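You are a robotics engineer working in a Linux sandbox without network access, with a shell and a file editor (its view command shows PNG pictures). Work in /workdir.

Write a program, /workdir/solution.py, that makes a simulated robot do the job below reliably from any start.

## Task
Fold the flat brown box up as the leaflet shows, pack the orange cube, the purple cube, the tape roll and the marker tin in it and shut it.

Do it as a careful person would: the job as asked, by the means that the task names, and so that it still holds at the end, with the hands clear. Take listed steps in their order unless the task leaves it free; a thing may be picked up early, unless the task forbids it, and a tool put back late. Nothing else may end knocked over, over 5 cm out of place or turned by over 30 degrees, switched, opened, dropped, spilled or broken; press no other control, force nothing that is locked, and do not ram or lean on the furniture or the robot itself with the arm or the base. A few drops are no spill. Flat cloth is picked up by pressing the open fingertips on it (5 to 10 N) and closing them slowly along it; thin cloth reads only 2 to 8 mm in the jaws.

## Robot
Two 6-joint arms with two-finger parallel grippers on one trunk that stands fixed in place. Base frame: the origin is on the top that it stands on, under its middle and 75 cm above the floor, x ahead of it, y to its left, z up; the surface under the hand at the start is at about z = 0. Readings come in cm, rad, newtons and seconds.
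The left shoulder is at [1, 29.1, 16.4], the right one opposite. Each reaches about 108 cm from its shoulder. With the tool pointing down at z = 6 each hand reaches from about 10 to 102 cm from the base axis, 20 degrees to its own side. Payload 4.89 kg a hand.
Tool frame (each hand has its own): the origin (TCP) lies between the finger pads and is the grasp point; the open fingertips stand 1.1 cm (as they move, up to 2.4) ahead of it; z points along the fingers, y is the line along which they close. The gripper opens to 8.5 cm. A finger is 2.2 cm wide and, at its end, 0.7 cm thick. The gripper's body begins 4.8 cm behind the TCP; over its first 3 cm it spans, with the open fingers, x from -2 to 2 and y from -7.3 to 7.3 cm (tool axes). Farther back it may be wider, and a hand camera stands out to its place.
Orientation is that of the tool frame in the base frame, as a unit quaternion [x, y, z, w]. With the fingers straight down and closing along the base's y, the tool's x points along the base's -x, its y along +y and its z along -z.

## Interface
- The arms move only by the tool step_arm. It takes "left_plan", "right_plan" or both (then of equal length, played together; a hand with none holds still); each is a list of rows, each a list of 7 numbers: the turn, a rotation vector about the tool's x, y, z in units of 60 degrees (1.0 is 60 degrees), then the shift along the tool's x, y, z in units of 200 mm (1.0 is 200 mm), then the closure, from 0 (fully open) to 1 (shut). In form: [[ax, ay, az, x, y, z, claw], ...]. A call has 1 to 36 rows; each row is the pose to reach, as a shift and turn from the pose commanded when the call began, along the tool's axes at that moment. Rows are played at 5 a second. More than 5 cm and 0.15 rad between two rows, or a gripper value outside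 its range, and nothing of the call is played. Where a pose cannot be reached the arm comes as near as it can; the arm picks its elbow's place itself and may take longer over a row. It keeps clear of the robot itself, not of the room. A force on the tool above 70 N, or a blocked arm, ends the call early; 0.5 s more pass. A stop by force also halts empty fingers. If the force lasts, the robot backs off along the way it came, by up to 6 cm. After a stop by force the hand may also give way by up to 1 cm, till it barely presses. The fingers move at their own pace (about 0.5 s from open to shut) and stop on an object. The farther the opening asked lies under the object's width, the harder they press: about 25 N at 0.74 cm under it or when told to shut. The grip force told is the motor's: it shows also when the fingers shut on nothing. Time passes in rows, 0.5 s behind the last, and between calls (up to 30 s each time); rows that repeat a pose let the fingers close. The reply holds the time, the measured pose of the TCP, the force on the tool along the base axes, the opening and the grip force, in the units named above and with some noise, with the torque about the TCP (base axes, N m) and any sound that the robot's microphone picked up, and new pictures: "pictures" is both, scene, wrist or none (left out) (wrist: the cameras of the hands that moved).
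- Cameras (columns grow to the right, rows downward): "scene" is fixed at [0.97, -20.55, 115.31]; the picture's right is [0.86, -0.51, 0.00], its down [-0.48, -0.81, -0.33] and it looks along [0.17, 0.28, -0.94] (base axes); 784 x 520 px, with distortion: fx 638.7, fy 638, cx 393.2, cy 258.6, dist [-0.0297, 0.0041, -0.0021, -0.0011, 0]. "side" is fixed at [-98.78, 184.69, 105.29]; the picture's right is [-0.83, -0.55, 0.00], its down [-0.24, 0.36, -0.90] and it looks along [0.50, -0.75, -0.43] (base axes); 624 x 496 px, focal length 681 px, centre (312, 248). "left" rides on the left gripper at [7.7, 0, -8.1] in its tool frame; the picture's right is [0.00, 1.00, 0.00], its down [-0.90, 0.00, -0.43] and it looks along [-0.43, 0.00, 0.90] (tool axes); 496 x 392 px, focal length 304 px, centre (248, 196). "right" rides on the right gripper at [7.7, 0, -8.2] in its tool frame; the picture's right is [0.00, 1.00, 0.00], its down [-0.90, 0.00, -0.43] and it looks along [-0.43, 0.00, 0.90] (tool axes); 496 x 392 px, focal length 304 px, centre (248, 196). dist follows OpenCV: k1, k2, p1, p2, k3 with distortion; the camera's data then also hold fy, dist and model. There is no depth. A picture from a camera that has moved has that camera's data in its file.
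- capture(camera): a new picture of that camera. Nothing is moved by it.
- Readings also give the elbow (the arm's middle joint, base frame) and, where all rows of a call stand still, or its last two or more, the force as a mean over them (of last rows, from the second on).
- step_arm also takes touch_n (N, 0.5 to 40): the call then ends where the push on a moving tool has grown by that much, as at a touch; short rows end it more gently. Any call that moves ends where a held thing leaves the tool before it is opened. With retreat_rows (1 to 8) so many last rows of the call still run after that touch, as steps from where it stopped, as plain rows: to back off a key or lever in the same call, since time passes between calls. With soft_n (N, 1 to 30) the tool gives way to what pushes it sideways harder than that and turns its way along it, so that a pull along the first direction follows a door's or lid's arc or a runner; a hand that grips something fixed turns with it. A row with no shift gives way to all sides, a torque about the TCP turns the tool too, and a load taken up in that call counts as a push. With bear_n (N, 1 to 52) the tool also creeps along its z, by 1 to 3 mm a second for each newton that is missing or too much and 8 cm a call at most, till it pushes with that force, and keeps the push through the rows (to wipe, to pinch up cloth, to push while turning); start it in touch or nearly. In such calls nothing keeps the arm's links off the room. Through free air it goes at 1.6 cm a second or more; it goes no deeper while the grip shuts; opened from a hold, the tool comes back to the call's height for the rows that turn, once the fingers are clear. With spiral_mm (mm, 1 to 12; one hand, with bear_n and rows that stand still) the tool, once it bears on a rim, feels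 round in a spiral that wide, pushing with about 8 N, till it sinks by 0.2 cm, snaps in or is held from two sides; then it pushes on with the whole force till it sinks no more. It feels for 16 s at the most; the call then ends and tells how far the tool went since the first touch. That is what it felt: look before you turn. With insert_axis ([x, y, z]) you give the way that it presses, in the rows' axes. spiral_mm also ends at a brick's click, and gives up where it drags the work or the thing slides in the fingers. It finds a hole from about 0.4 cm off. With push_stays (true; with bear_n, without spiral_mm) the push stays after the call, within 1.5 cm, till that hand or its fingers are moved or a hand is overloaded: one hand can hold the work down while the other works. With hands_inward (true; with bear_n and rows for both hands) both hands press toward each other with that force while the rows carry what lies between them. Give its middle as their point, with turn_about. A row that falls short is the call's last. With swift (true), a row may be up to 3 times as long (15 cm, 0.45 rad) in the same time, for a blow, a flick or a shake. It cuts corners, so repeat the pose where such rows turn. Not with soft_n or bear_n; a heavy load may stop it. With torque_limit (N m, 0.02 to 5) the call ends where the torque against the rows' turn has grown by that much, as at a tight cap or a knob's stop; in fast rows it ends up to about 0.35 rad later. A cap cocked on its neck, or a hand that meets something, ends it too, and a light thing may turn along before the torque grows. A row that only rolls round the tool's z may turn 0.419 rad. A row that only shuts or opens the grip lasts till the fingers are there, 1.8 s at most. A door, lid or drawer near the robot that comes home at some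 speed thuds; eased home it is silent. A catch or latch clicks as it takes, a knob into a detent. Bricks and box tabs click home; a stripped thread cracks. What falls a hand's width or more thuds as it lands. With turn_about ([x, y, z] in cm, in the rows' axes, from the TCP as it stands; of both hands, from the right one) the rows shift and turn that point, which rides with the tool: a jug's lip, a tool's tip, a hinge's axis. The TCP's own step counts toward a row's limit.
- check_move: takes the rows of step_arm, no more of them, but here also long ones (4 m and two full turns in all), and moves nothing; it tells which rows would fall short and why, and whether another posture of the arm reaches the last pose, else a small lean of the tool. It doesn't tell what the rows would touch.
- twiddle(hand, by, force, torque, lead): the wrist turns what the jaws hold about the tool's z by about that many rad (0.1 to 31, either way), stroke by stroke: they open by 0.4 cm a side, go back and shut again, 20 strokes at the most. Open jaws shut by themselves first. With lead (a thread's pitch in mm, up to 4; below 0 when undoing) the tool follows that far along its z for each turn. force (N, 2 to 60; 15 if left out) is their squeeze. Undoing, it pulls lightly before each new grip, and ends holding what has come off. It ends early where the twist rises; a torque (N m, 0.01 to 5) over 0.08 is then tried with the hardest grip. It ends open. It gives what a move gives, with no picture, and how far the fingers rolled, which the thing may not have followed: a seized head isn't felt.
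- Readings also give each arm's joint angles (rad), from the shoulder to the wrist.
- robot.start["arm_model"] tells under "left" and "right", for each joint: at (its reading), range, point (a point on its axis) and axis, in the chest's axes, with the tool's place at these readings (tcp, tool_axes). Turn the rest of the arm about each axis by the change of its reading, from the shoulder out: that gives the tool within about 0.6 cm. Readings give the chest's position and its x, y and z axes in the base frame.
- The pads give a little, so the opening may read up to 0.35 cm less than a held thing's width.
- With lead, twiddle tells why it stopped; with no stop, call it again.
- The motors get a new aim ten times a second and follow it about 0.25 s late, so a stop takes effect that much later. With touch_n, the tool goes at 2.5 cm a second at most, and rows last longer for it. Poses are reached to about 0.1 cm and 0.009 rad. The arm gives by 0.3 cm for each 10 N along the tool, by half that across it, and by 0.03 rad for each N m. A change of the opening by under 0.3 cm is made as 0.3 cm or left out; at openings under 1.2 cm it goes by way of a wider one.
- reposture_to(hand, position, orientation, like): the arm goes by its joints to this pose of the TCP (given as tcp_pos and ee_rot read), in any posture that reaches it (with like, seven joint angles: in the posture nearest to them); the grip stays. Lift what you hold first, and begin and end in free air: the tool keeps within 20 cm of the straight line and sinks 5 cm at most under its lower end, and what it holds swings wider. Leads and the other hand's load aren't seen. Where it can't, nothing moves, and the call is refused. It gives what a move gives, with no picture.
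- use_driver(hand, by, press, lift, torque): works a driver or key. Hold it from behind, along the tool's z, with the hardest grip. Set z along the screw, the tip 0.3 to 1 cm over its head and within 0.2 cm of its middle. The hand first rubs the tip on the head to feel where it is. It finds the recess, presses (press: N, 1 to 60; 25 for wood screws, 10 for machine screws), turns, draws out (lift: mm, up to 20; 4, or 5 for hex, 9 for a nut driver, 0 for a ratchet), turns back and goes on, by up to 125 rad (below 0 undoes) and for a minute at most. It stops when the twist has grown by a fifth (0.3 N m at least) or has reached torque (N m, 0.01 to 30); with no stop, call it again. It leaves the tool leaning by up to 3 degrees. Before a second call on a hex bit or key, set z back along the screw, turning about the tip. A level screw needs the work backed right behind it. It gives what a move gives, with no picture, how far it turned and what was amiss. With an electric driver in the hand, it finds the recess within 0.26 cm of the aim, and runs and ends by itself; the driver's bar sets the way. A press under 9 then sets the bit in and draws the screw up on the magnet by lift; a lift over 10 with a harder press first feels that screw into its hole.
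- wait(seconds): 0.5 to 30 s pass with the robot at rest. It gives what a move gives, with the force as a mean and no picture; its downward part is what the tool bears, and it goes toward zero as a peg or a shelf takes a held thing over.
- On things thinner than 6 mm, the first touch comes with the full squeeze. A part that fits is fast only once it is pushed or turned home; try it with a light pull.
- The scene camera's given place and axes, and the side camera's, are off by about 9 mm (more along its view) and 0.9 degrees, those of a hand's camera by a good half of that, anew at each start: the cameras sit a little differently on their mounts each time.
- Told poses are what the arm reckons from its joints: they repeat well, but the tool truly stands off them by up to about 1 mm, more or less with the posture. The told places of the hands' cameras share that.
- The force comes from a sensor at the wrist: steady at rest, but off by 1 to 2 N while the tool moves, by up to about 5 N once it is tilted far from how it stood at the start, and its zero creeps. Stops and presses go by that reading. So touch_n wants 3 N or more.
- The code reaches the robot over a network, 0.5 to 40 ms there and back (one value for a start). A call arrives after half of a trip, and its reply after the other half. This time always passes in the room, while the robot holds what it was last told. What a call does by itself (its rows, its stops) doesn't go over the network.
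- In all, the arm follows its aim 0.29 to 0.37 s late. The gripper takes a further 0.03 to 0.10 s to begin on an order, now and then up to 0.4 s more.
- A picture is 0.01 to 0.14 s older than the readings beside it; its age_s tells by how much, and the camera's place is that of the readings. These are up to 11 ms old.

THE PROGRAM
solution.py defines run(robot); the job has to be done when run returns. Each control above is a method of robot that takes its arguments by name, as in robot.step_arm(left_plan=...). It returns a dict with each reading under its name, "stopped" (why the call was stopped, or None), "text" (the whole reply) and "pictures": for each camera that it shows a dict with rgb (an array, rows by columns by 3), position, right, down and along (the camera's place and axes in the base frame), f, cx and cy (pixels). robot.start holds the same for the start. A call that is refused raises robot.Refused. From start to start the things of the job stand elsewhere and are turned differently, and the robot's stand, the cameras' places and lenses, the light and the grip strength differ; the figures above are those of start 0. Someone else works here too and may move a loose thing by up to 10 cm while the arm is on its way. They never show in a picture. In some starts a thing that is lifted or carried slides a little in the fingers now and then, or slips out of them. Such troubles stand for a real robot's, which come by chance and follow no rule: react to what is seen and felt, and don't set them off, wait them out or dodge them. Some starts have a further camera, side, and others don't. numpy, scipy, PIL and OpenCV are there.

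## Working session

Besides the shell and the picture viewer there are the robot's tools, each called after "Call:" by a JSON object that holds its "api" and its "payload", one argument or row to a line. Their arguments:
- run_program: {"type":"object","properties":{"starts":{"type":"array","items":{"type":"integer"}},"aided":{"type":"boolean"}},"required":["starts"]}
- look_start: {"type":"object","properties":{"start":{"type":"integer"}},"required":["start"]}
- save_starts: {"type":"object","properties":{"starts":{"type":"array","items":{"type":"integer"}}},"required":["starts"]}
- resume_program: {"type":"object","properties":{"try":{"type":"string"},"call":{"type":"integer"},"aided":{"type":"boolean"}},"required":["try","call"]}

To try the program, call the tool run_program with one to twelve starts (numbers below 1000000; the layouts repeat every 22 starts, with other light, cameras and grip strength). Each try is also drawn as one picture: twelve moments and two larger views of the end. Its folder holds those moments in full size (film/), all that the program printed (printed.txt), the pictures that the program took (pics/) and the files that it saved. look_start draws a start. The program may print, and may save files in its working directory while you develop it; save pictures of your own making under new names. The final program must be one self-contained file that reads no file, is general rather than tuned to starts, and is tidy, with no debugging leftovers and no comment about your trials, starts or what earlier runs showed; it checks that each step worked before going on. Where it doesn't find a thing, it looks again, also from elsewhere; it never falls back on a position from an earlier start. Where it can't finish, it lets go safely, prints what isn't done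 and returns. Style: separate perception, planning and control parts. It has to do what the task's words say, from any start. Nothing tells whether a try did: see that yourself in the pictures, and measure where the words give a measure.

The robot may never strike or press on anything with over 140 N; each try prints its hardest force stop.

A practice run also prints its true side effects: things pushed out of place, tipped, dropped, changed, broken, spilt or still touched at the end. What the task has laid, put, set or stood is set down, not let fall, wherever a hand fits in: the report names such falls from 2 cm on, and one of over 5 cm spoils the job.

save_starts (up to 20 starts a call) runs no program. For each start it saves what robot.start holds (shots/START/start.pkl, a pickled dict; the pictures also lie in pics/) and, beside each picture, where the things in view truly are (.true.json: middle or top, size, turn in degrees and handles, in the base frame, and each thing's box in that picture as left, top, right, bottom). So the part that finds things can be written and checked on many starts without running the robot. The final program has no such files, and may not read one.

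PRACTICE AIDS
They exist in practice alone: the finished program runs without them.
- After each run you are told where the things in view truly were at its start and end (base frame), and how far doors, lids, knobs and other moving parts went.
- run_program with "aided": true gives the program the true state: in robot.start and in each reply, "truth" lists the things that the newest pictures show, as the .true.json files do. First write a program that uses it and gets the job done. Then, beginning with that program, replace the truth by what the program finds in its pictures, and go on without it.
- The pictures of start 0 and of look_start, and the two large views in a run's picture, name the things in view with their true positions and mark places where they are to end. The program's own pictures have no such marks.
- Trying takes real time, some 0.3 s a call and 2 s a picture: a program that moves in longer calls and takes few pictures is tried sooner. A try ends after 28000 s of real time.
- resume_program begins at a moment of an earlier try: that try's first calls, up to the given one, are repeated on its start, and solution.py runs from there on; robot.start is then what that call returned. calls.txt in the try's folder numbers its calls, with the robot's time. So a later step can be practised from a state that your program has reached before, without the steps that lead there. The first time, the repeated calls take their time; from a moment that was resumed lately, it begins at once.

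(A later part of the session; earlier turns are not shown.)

View /workdir/view/a.png

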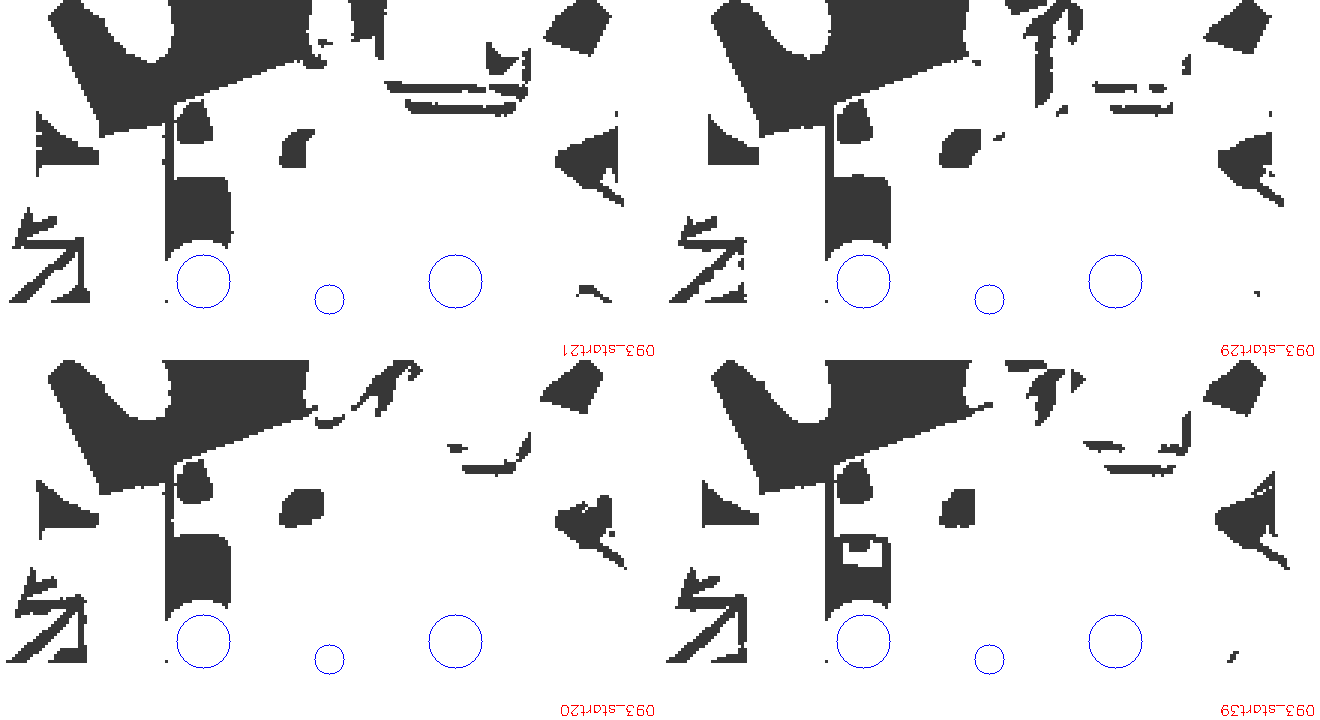

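View /workdir/view/out.png

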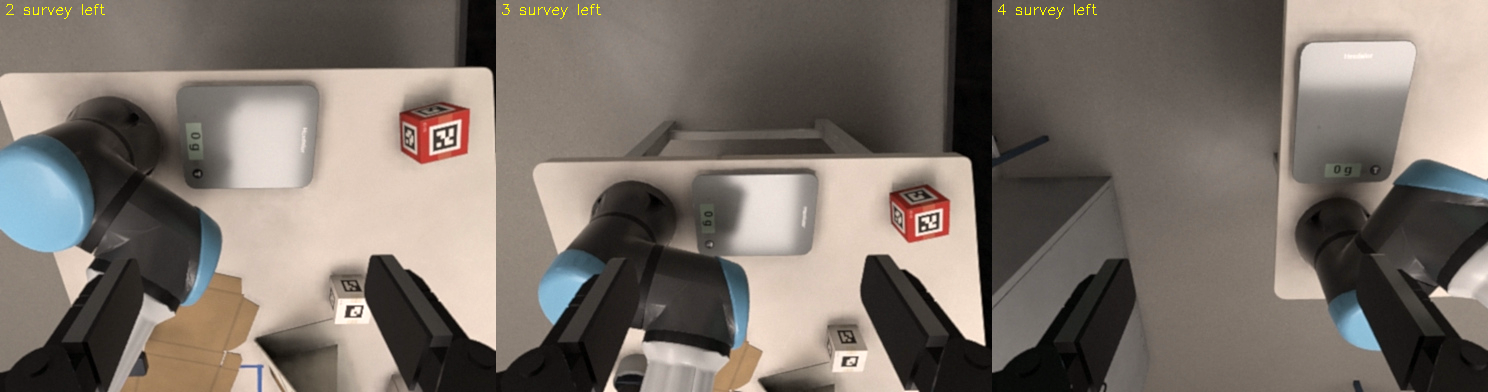

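```bash
cd /workdir && wc -l src/*.py && cat src/00_head.py src/10_geometry.py
```

```text
    19 src/00_head.py
   355 src/10_geometry.py
   287 src/20_perception.py
    98 src/30_motion.py
   595 src/40_strokes.py
   154 src/50_control.py
   105 src/55_eyes.py
   520 src/60_folder.py
   117 src/70_job.py
  2250 total
"""Fold the flat box as its leaflet shows, pack the four goods in it and shut it.

Parts: geometry, models, perception, planning, control, and the job's steps.
Lengths are in cm, forces in N, joint angles in rad and all other angles in degrees.
"""
import re
from collections import namedtuple
from contextlib import suppress
from dataclasses import dataclass, field, replace
from functools import lru_cache
from itertools import product

import cv2
import numpy as np
from scipy import ndimage, optimize, sparse
from scipy.sparse.csgraph import dijkstra
from scipy.spatial.transform import Rotation


# ======================================================================================
# Geometry
# ======================================================================================
X, Y, Z = np.eye(3)
HANDS = ("left", "right")


class Failed(Exception):
    """A step of the job did not work."""


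class FellShort(Failed):
    """The robot did not take a hand all the way to a pose."""


def other(hand):
    return HANDS[hand == "left"]


def unit(v):
    v = np.asarray(v, float)
    return v / np.linalg.norm(v, axis=-1, keepdims=True)


def wrap(deg, period=360.0):
    return (deg + period / 2) % period - period / 2


def heading(deg):
    return np.array([np.cos(np.radians(deg)), np.sin(np.radians(deg)), 0.0])


def turn(axis, deg):
    """Rotation matrix about a unit axis."""
    k = np.array([[0, -axis[2], axis[1]], [axis[2], 0, -axis[0]], [-axis[1], axis[0], 0]], float)
    a = np.radians(deg)
    return np.eye(3) + np.sin(a) * k + (1 - np.cos(a)) * k @ k


def pose(p=(0, 0, 0), R=np.eye(3)):
    T = np.eye(4)
    T[:3, :3], T[:3, 3] = R, p
    return T


def planar(x, y, yaw):
    return pose((x, y, 0), turn(Z, yaw))


def yaw_of(T):
    return np.degrees(np.arctan2(T[1, 0], T[0, 0]))


def hinge(point, axis, deg):
    R = turn(axis, deg)
    return pose(point - R @ point, R)


def apply(T, points):
    return np.asarray(points, float) @ T[:3, :3].T + T[:3, 3]


def apply_all(Ts, points):
    """The points under each of several transforms."""
    return points @ np.swapaxes(Ts[..., :3, :3], -1, -2) + Ts[..., None, :3, 3]


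def shifted(T, by):
    T = np.array(T)
    T[..., :3, 3] += by
    return T


def blend(A, B, share):
    """The pose that lies this share of the way from A to B."""
    spin = Rotation.from_matrix(A[:3, :3].T @ B[:3, :3]).as_rotvec()
    return pose(A[:3, 3] + share * (B - A)[:3, 3], A[:3, :3] @ Rotation.from_rotvec(share * spin).as_matrix())


def gap(A, B):
    """Distance (cm) and angle (rad) between two poses."""
    cos = (np.trace(A[:3, :3].T @ B[:3, :3]) - 1) / 2
    return np.linalg.norm((A - B)[:3, 3]), np.arccos(np.clip(cos, -1, 1))


def upright(facing, lean=0.0, toward=0.0):
    """Fingers down, the hand camera on the side `facing`, the wrist leaning to the side `toward`."""
    return turn(heading(toward + 90), lean) @ turn(Z, facing) @ np.diag([1.0, -1.0, -1.0])


# ======================================================================================
# Models: the arms
# ======================================================================================
MIRROR = {"left": -1.0, "right": 1.0}
SHOULDER = {"left": np.array([6.0, 42.0, 16.4]), "right": np.array([6.0, -42.0, 16.4])}
UPPER_ARM, FOREARM, WRIST_LINK, TOOL_LENGTH = 42.5, 39.2, 10.0, 24.2
SHOULDER_OUT, ELBOW_IN, WRIST_OUT = 13.8, 13.1, 12.7
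JOINT_LOW = np.array([-2.9, -1.6, 0.3, -1.1, 0.35, -3.03])
JOINT_HIGH = np.array([2.9, 1.9, 2.76, 4.7, 2.8, 3.03])
FULL_OPENING = 8.5


def opening(claw):
    return FULL_OPENING * (1 - claw)


def claw_for(width):
    return float(np.clip(1 - width / FULL_OPENING, 0, 1))


def tip_ahead(claw):
    """How far the fingertips stand ahead of the TCP."""
    return np.interp(claw, [0, 0.25, 0.5, 0.75, 1], [1.1, 1.7, 2.12, 2.33, 2.36])


def at_tip(point, R, claw=1.0, finger=0):
    """The TCP pose that puts the end of one finger (+1, -1), or the middle of both (0), at a point."""
    offset = [0, finger * (opening(claw) / 2 + 0.35), tip_ahead(claw)]
    return pose(np.asarray(point, float) - R @ offset, R)


def joints_for(hand, poses):
    """Joint angles for TCP poses (elbow up, wrist not flipped); NaN where there are none."""
    s, side_step = MIRROR[hand], SHOULDER_OUT - ELBOW_IN + WRIST_OUT
    x, t = poses[..., :3, 0], poses[..., :3, 2]
    r = poses[..., :3, 3] - TOOL_LENGTH * t - SHOULDER[hand]
    dot = lambda a, b: (a * b).sum(-1)
    with np.errstate(invalid="ignore"):
        phi = np.arctan2(r[..., 1], r[..., 0]) - s * np.arcsin(side_step / np.hypot(r[..., 0], r[..., 1]))
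        phi = (phi + np.pi) % (2 * np.pi) - np.pi
        u = np.stack([np.cos(phi), np.sin(phi), 0 * phi], -1)
        psi = np.arctan2(-dot(t, u), -t[..., 2])
        d = u * np.cos(psi)[..., None] - Z * np.sin(psi)[..., None]
        out, up = dot(r, u) - WRIST_LINK * np.cos(psi), r[..., 2] + WRIST_LINK * np.sin(psi)
        elbow = np.arccos((out ** 2 + up ** 2 - UPPER_ARM ** 2 - FOREARM ** 2) / (2 * UPPER_ARM * FOREARM))
        lift = np.arctan2(out, up) - np.arctan2(FOREARM * np.sin(elbow), UPPER_ARM + FOREARM * np.cos(elbow))
        bend = np.arccos(s * (t[..., 1] * u[..., 0] - t[..., 0] * u[..., 1]))
        roll = s * np.arctan2(dot(np.cross(-d, x), t), dot(-d, x))
    return np.stack([s * phi, lift, elbow, lift + elbow - psi, bend, roll], -1)


def arm_frame(hand, q):
    """The vectors that the arm's links run along: shoulder point, up, the joints' common axis, upper
    arm, forearm, wrist link, and the tool's x, y and z."""
    s = MIRROR[hand]
    sin, cos = (lambda a: np.sin(a)[..., None]), (lambda a: np.cos(a)[..., None])
    phi, fore, psi = s * q[..., 0], q[..., 1] + q[..., 2], q[..., 1] + q[..., 2] - q[..., 3]
    u, a = X * cos(phi) + Y * sin(phi), s * (Y * cos(phi) - X * sin(phi))
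    d = u * cos(psi) - Z * sin(psi)
    t = a * cos(q[..., 4]) - (u * sin(psi) + Z * cos(psi)) * sin(q[..., 4])
    x = -d * cos(q[..., 5]) - s * np.cross(t, d) * sin(q[..., 5])
    return np.stack([SHOULDER[hand] + 0 * u, Z + 0 * u, a, u * sin(q[..., 1]) + Z * cos(q[..., 1]),
                     u * sin(fore) + Z * cos(fore), d, x, np.cross(t, x), t], -2)


TCP_MIX = np.array([1, 0, SHOULDER_OUT - ELBOW_IN + WRIST_OUT, UPPER_ARM, FOREARM, WRIST_LINK, 0, 0, TOOL_LENGTH])


def tcp_for(hand, q):
    frame = arm_frame(hand, q)
    T = np.zeros(q.shape[:-1] + (4, 4))
    T[..., :3, :3], T[..., :3, 3], T[..., 3, 3] = np.swapaxes(frame[..., 6:, :], -1, -2), TCP_MIX @ frame, 1
    return T


@lru_cache(None)
def ball_model(claw):
    """The arm as balls: their middles as mixes of arm_frame's vectors, their radii and their parts."""
    inner, wrist = SHOULDER_OUT - ELBOW_IN, TCP_MIX[2]
    balls = [("base", 7.0, 1, z, 0, 0, 0, 0, 0, 0, 0) for z in (-11, -5, 1)]
    balls += [("shoulder", 6.0, 1, 0, a, 0, 0, 0, 0, 0, 0) for a in (7, 11.5, 15.8)]
    balls += [("upper", 5.0, 1, 0, SHOULDER_OUT, h, 0, 0, 0, 0, 0) for h in np.linspace(6, 38, 8)]
    balls += [("elbow", 5.7, 1, 0, a, UPPER_ARM, 0, 0, 0, 0, 0) for a in (2.5, 8.5, 14.5)]
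    balls += [("fore", 4.0, 1, 0, inner, UPPER_ARM, h, 0, 0, 0, 0) for h in np.linspace(5, 35, 8)]
    balls += [("wrist", 4.1, 1, 0, inner + a, UPPER_ARM, FOREARM, 0, 0, 0, 0) for a in (-2, 2, 6, 10)]
    balls += [("wrist", 4.1, 1, 0, wrist, UPPER_ARM, FOREARM, d, 0, 0, 0) for d in (-1, 3, 7, 11)]
    balls += [("wrist", 4.1, 1, 0, wrist, UPPER_ARM, FOREARM, WRIST_LINK, 0, 0, t) for t in (-2, 4)]
    half, tip, knuckle = opening(claw) / 2, tip_ahead(claw), 6.0 - claw
    hand = [("hand", 3.9, 0, 0, z) for z in (-16.5, -13.3, -10.3)]
    hand += [("hand", 1.9, 8.2, 0, -9.2), ("hand", 1.0, 5.5, 0, -10.5), ("hand", 1.9, -3.7, 0, -9.2),
             ("hand", 2.0, 0, 0, -6.6)]
    for s in (1, -1):
        hand += [("hand", 1.8, 0, s * knuckle, -6.6), ("hand", 2.0, 0, s * 2.8, -6.6),
                 ("hand", 1.6, 0, s * (half + 1.8 + knuckle) / 2, (tip - 11.8) / 2),
                 ("link", 1.6, 0, s * (half + 1.6), tip - 5.2),
                 ("pad", 1.1, 0, s * (half + 0.5), tip - 2.9), ("pad", 1.0, 0, s * (half + 0.4), tip - 1.0)]
    balls += [(part, r, *TCP_MIX[:6], x, y, TOOL_LENGTH + z) for part, r, x, y, z in hand]
    return np.array([b[2:] for b in balls], float), np.array([b[1] for b in balls]), np.array([b[0] for b in balls])


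RADII, PARTS = ball_model(0.0)[1:]
HEAVY = np.isin(PARTS, ("base", "shoulder", "upper"))
GRIPPER = np.isin(PARTS, ("hand", "link", "pad"))
GUARD = RADII + 2.0 * HEAVY + 0.5 * np.isin(PARTS, ("upper", "wrist"))  # what the robot keeps from its own links
BULK = RADII + 2.7 * HEAVY  # what other things have to keep from them


def balls_of(hand, q, claw):
    return ball_model(round(float(claw), 2))[0] @ arm_frame(hand, q)


def gripper_balls(poses, claw):
    return apply_all(poses, ball_model(round(float(claw), 2))[0][GRIPPER, 6:] - TOOL_LENGTH * Z)


def ball_gaps(A, ra, B, rb):
    """The least gap between two sets of balls; leading axes broadcast."""
    A, B = A.astype(np.float32), B.astype(np.float32)
    gaps = A @ np.swapaxes(-2 * B, -1, -2)
    gaps += (A * A).sum(-1)[..., :, None]
    gaps += (B * B).sum(-1)[..., None, :] + 0.01
    np.sqrt(gaps, out=gaps)
    gaps -= (ra[:, None] + rb).astype(np.float32)
    return gaps.min((-1, -2))


POST = [((-0.5, 0, 0), (-0.5, 0, 1), 5.4), ((-9, 0, 9), (2.5, 0, 9), 3.0), ((0, 0, 10), (-24, 0, 100), 2.6)]
FEET = {hand: SHOULDER[hand] + np.outer([-11, -5, 1], Z) for hand in HANDS}
TABLE_REAR = -5.0  # the table reaches at least as far back as the post's foot


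def footprints(foot_radius):
    """The post's foot, its bracket and the arms' feet, as rods."""
    return [POST[0], ((-9, 0, 0.5), (2.5, 0, 0.5), 3.0)] + [(foot[0] - 9 * Z, foot[2], foot_radius) for foot in FEET.values()]


def rod_distance(points, rods):
    """Distance to the nearest of some round rods (two ends and a radius each)."""
    distances = []
    for a, b, radius in rods:
        offset, axis = points - np.array(a), np.subtract(b, a)
        offset = offset - np.clip(offset @ axis / (axis @ axis), 0, 1)[..., None] * axis
        distances.append(np.sqrt(np.einsum("...i,...i", offset, offset)) - radius)
    return np.min(distances, axis=0)


# ======================================================================================
# Models: the box, in its own frame (x to its right, y toward the lid, z up from the table)
# ======================================================================================
CARD = 0.3


def mirrored(half):
    return list(half) + [(-x, y) for x, y in reversed(half)]


def box_panels():
    """Each panel's parent, a point on its crease, the crease's axis and its outline when flat."""
    panels = {
        "floor": (None, (0, 0), X, mirrored([(9.4, -9.9), (9.4, 9.9)])),
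        "front": ("floor", (0, -9.9), -X, mirrored([(9.4, -14.9), (9.4, -9.9)])),
        "rim": ("front", (0, -14.9), -X, mirrored([(9.05, -15.55), (9.05, -14.9)])),
        "inner": ("rim", (0, -15.55), -X, mirrored([(8.8, -20.35), (9.05, -15.55)])),
        "back": ("floor", (0, 9.9), X, mirrored([(9.25, 9.9), (9.25, 15.0)])),
        "lid": ("back", (0, 15.0), X, mirrored([(8.85, 15.0), (8.85, 33.7)])),
        "flap": ("lid", (0, 33.7), X, mirrored([(8.4, 33.7), (7.35, 37.75)])),
    }
    for s, name in ((1, "right"), (-1, "left")):
        flip = lambda points, sy=1: [(s * x, sy * y) for x, y in points]
        ear = [(9.65, 9.55), (14.25, 9.55), (14.25, 13.6), (13.3, 15.4), (9.65, 15.4)]
        wing = [(8.85, 15.3), (10.05, 15.8), (11.05, 16.8), (12.05, 18.3), (12.9, 20.0), (12.9, 31.1), (8.85, 32.8)]
        panels[name + " side"] = ("floor", (9.4 * s, 0), -s * Y, flip([(9.4, -9.7), (14.4, -9.7), (14.4, 9.7), (9.4, 9.7)]))
        panels[name + " front ear"] = (name + " side", (0, -9.55), -X, flip(ear, -1))
        panels[name + " back ear"] = (name + " side", (0, 9.55), X, flip(ear))
        panels[name + " wing"] = ("lid", (8.85 * s, 0), -s * Y, flip(wing))
    return {name: Panel(parent, np.array([*point, CARD / 2]), axis, np.array(outline))
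            for name, (parent, point, axis, outline) in panels.items()}


Panel = namedtuple("Panel", "parent point axis outline")
PANELS = box_panels()
SIDES, EARS, WINGS = ([name for name in PANELS if name.endswith(kind)] for kind in ("side", "ear", "wing"))


def panel_frame(name, angles):
    """The transform from the flat blank to where this panel is with the creases at these angles."""
    panel = PANELS[name]
    if panel.parent is None:
        return np.eye(4)
    return panel_frame(panel.parent, angles) @ hinge(panel.point, panel.axis, angles.get(name, 0.0))


def raised_blocks(angles):
    """The panels that are off the table, as blocks: (pose of the middle, half sizes)."""
    blocks = {}
    for name, panel in PANELS.items():
        low, high, frame = panel.outline.min(0), panel.outline.max(0), panel_frame(name, angles)
        if not np.allclose(frame, np.eye(4), atol=0.1):
            blocks[name] = frame @ pose([*(low + high) / 2, CARD / 2]), np.array([*(high - low) / 2, CARD / 2])
    return blocks


def edge_points(outline, spacing, z):
    """Points along a closed outline."""
    corners = np.column_stack([outline, np.full(len(outline), z)])
    return np.concatenate([np.linspace(a, b, int(np.linalg.norm(b - a) / spacing) + 1, endpoint=False)
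                           for a, b in zip(corners, np.roll(corners, -1, 0))])


def box_points(angles):
    return np.concatenate([apply(panel_frame(name, angles), edge_points(panel.outline, 1.2, CARD / 2))
                           for name, panel in PANELS.items()])


def block_distance(points, block):
    T, half = block
    over = np.abs((points - T[..., None, :3, 3]) @ T[..., :3, :3]) - half
    outside = np.maximum(over, 0)
    return np.sqrt(np.einsum("...i,...i", outside, outside)) + np.minimum(over.max(-1), 0)


def blocks_distance(points, blocks):
    distance = np.full(points.shape[:-1], 99.0)
    for block in blocks:
        distance = np.minimum(distance, block_distance(points, block))
    return distance


# The leaflet's stand, in its own frame: x from the middle of its foot away from the reader.
LEAFLET_WIDTH, LEAFLET_DEPTH, LEAFLET_HEIGHT = 42.0, 19.3, 26.5
LEAFLET_UP, LEAFLET_FACE = turn(Y, 30) @ Z, turn(Y, 30) @ -X
LEAFLET_SOLID = np.concatenate([edge_points(np.array([(x0, -22.5), (x0, 22.5), (x1, 22.5), (x1, -22.5)]), 4.0, z)
                                for z, x0, x1 in ((0, -1.0, 20.3), (27.5, 14.5, 20.3))])
TRAY_SIZE, TRAY_RIM = np.array([21.0, 24.0]), 1.3
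GOODS_LEVEL = 0.35  # the height of the tray's floor and of the box's

# A good's frame has its origin under its middle. `period` is the turn after which it looks the same.
Good = namedtuple("Good", "width height radius period")
GOODS = {"orange cube": Good(3.4, 3.4, 2.3, 90), "purple cube": Good(3.4, 3.4, 2.3, 90),
         "tape roll": Good(5.0, 1.9, 2.6, 30), "marker tin": Good(4.9, 2.9, 2.5, 30)}


def leaflet_distance(points, leaflet):
    local = (points - leaflet[:3, 3]) @ leaflet[:3, :3]
    section = np.maximum.reduce([local @ LEAFLET_FACE, -local[..., 0], local[..., 0] - LEAFLET_DEPTH,
                                 local[..., 2] - LEAFLET_HEIGHT])
    beside = np.abs(local[..., 1]) - LEAFLET_WIDTH / 2
    return np.hypot(np.maximum(section, 0), np.maximum(beside, 0)) + np.minimum(np.maximum(section, beside), 0)


def tray_distance(points, tray):
    """Distance to the tray's rim."""
    local = np.abs((points - tray[:3, 3]) @ tray[:3, :3])
    aside = np.abs((local[..., :2] - TRAY_SIZE / 2 + 0.3).max(-1)) - 0.3
    return np.hypot(np.maximum(aside, 0), np.maximum(local[..., 2] - TRAY_RIM, 0))


def goods_distance(points, goods):
    """Distance to the nearest of some goods, given as their poses by name."""
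    distance = np.full(points.shape[:-1], 99.0)
    for name, T in goods.items():
        offset = points - T[:3, 3]
        aside, above = np.hypot(offset[..., 0], offset[..., 1]) - GOODS[name].radius, offset[..., 2] - GOODS[name].height
        distance = np.minimum(distance, np.where(above > 0, np.hypot(np.maximum(aside, 0), above), aside))
    return distance
```

```bash
cd /workdir && cat src/30_motion.py
```

```text
# ======================================================================================
# Planning: free space
# ======================================================================================
@dataclass
class Scene:
    """What is known of the things on the table."""
    box: np.ndarray = None
    angles: dict = field(default_factory=lambda: dict.fromkeys(PANELS, 0.0))
    leaflet: np.ndarray = None
    tray: np.ndarray = None
    clutter: Clutter = Clutter(GROUND[..., 0] > 32, 27.0)  # until the table has been seen
    goods: dict = field(default_factory=dict)  # poses of those outside the box
    packed: dict = field(default_factory=dict)  # poses of those inside, in the box's frame

    def forget(self, name):
        self.goods.pop(name, None)
        self.packed.pop(name, None)

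    def furniture_distance(self, points):
        """Distance to all things but the box."""
        distance = np.minimum(self.clutter.distance(points), goods_distance(points, self.goods))
        if self.tray is not None:
            distance = np.minimum(distance, tray_distance(points, self.tray))
        return distance if self.leaflet is None else np.minimum(distance, leaflet_distance(points, self.leaflet))

    def box_distance(self, points):
        """Distance to the raised panels of the box."""
        blocks = raised_blocks(self.angles).values() if self.box is not None else ()
        return blocks_distance(points, [(self.box @ T, half) for T, half in blocks])


def own_clearance(hand, q, balls):
    """How far an arm is from its joints' ends (1 cm for 0.015 rad), from itself, the other's foot and the post."""
    far, fore = GRIPPER | (PARTS == "wrist"), PARTS == "fore"
    room = np.minimum.reduce([
        np.minimum(q - JOINT_LOW, JOINT_HIGH - q).min(-1) / 0.015,
        ball_gaps(balls[..., far, :], RADII[far], balls[..., HEAVY, :], GUARD[HEAVY] + 0.8),
        ball_gaps(balls[..., GRIPPER, :], RADII[GRIPPER], balls[..., fore, :], RADII[fore] + 0.5),
        ball_gaps(balls[..., 6:, :], GUARD[6:], FEET[other(hand)], GUARD[:3]),
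        (rod_distance(balls[..., 6:, :], POST) - RADII[6:]).min(-1) - 0.5])
    return np.nan_to_num(room, nan=-99.0)


def clearance(scene, hand, q, claw, neighbour=None):
    """The least room around an arm at joint angles q. `neighbour` holds the other arm's balls."""
    balls = balls_of(hand, q, claw)
    moving = balls[..., 3:, :]
    solid = np.minimum.reduce([scene.box_distance(moving), scene.furniture_distance(moving), moving[..., 2] - CARD])
    room = np.minimum(own_clearance(hand, q, balls), (solid - BULK[3:]).min(-1))
    if neighbour is not None:
        room = np.minimum(room, ball_gaps(balls, GUARD, neighbour, GUARD))
    return np.nan_to_num(room, nan=-99.0)


def joint_line(a, b, step=0.04):
    return np.linspace(a, b, int(np.abs(b - a).max() / step) + 2)


def find_route(room_at, start, goal, margin, tries=400):
    """Joint-space corners of a free way from start to goal (two trees that grow toward each other).
    The way keeps `margin` of room, less only near ends that have less. Returns None if there is none."""
    rng = np.random.default_rng(0)
    ends = np.array([start, goal])
    end_room = np.minimum(room_at(ends) - 0.25, margin)

    def free_part(a, b):
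        line = joint_line(a, b)
        from_ends = np.linalg.norm(line[:, None] - ends, axis=-1)
        needed = np.minimum((end_room + 2.5 * from_ends).min(1), margin)
        blocked = np.flatnonzero(room_at(line) < needed)
        return (line, True) if len(blocked) == 0 else (line[:blocked[0]], False)

    if free_part(start, goal)[1]:
        return [start, goal]
    trees = [[[start]], [[goal]]]
    for k in range(tries):
        target = start + rng.uniform() * (goal - start) + rng.normal(0, 0.25 + 0.5 * k / tries, 6) * [1, 1, 1, 1, 0.6, 2]
        joined = []
        for tree in trees:
            branch = min(tree, key=lambda way: np.linalg.norm(way[-1] - target))
            line, whole = free_part(branch[-1], target)
            if len(line) > 2:
                tree.append(branch + [line[-1] if whole else line[-2]])
                target = tree[-1][-1]
            joined.append(tree[-1] if len(line) > 2 and (whole or not joined) else None)
        if all(way is not None for way in joined):
            way = joined[0] + joined[1][-2::-1]
            way = way if way[0] is start else way[::-1]
            for _ in range(30):
                dense = np.concatenate([joint_line(a, b, 0.15)[:-1] for a, b in zip(way, way[1:])] + [[goal]])
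                i, j = np.sort(rng.integers(len(dense), size=2))
                if j > i + 1 and free_part(dense[i], dense[j])[1]:
                    way = [*dense[:i + 1], *dense[j:]]
            return way
        trees.reverse()
    return None
```

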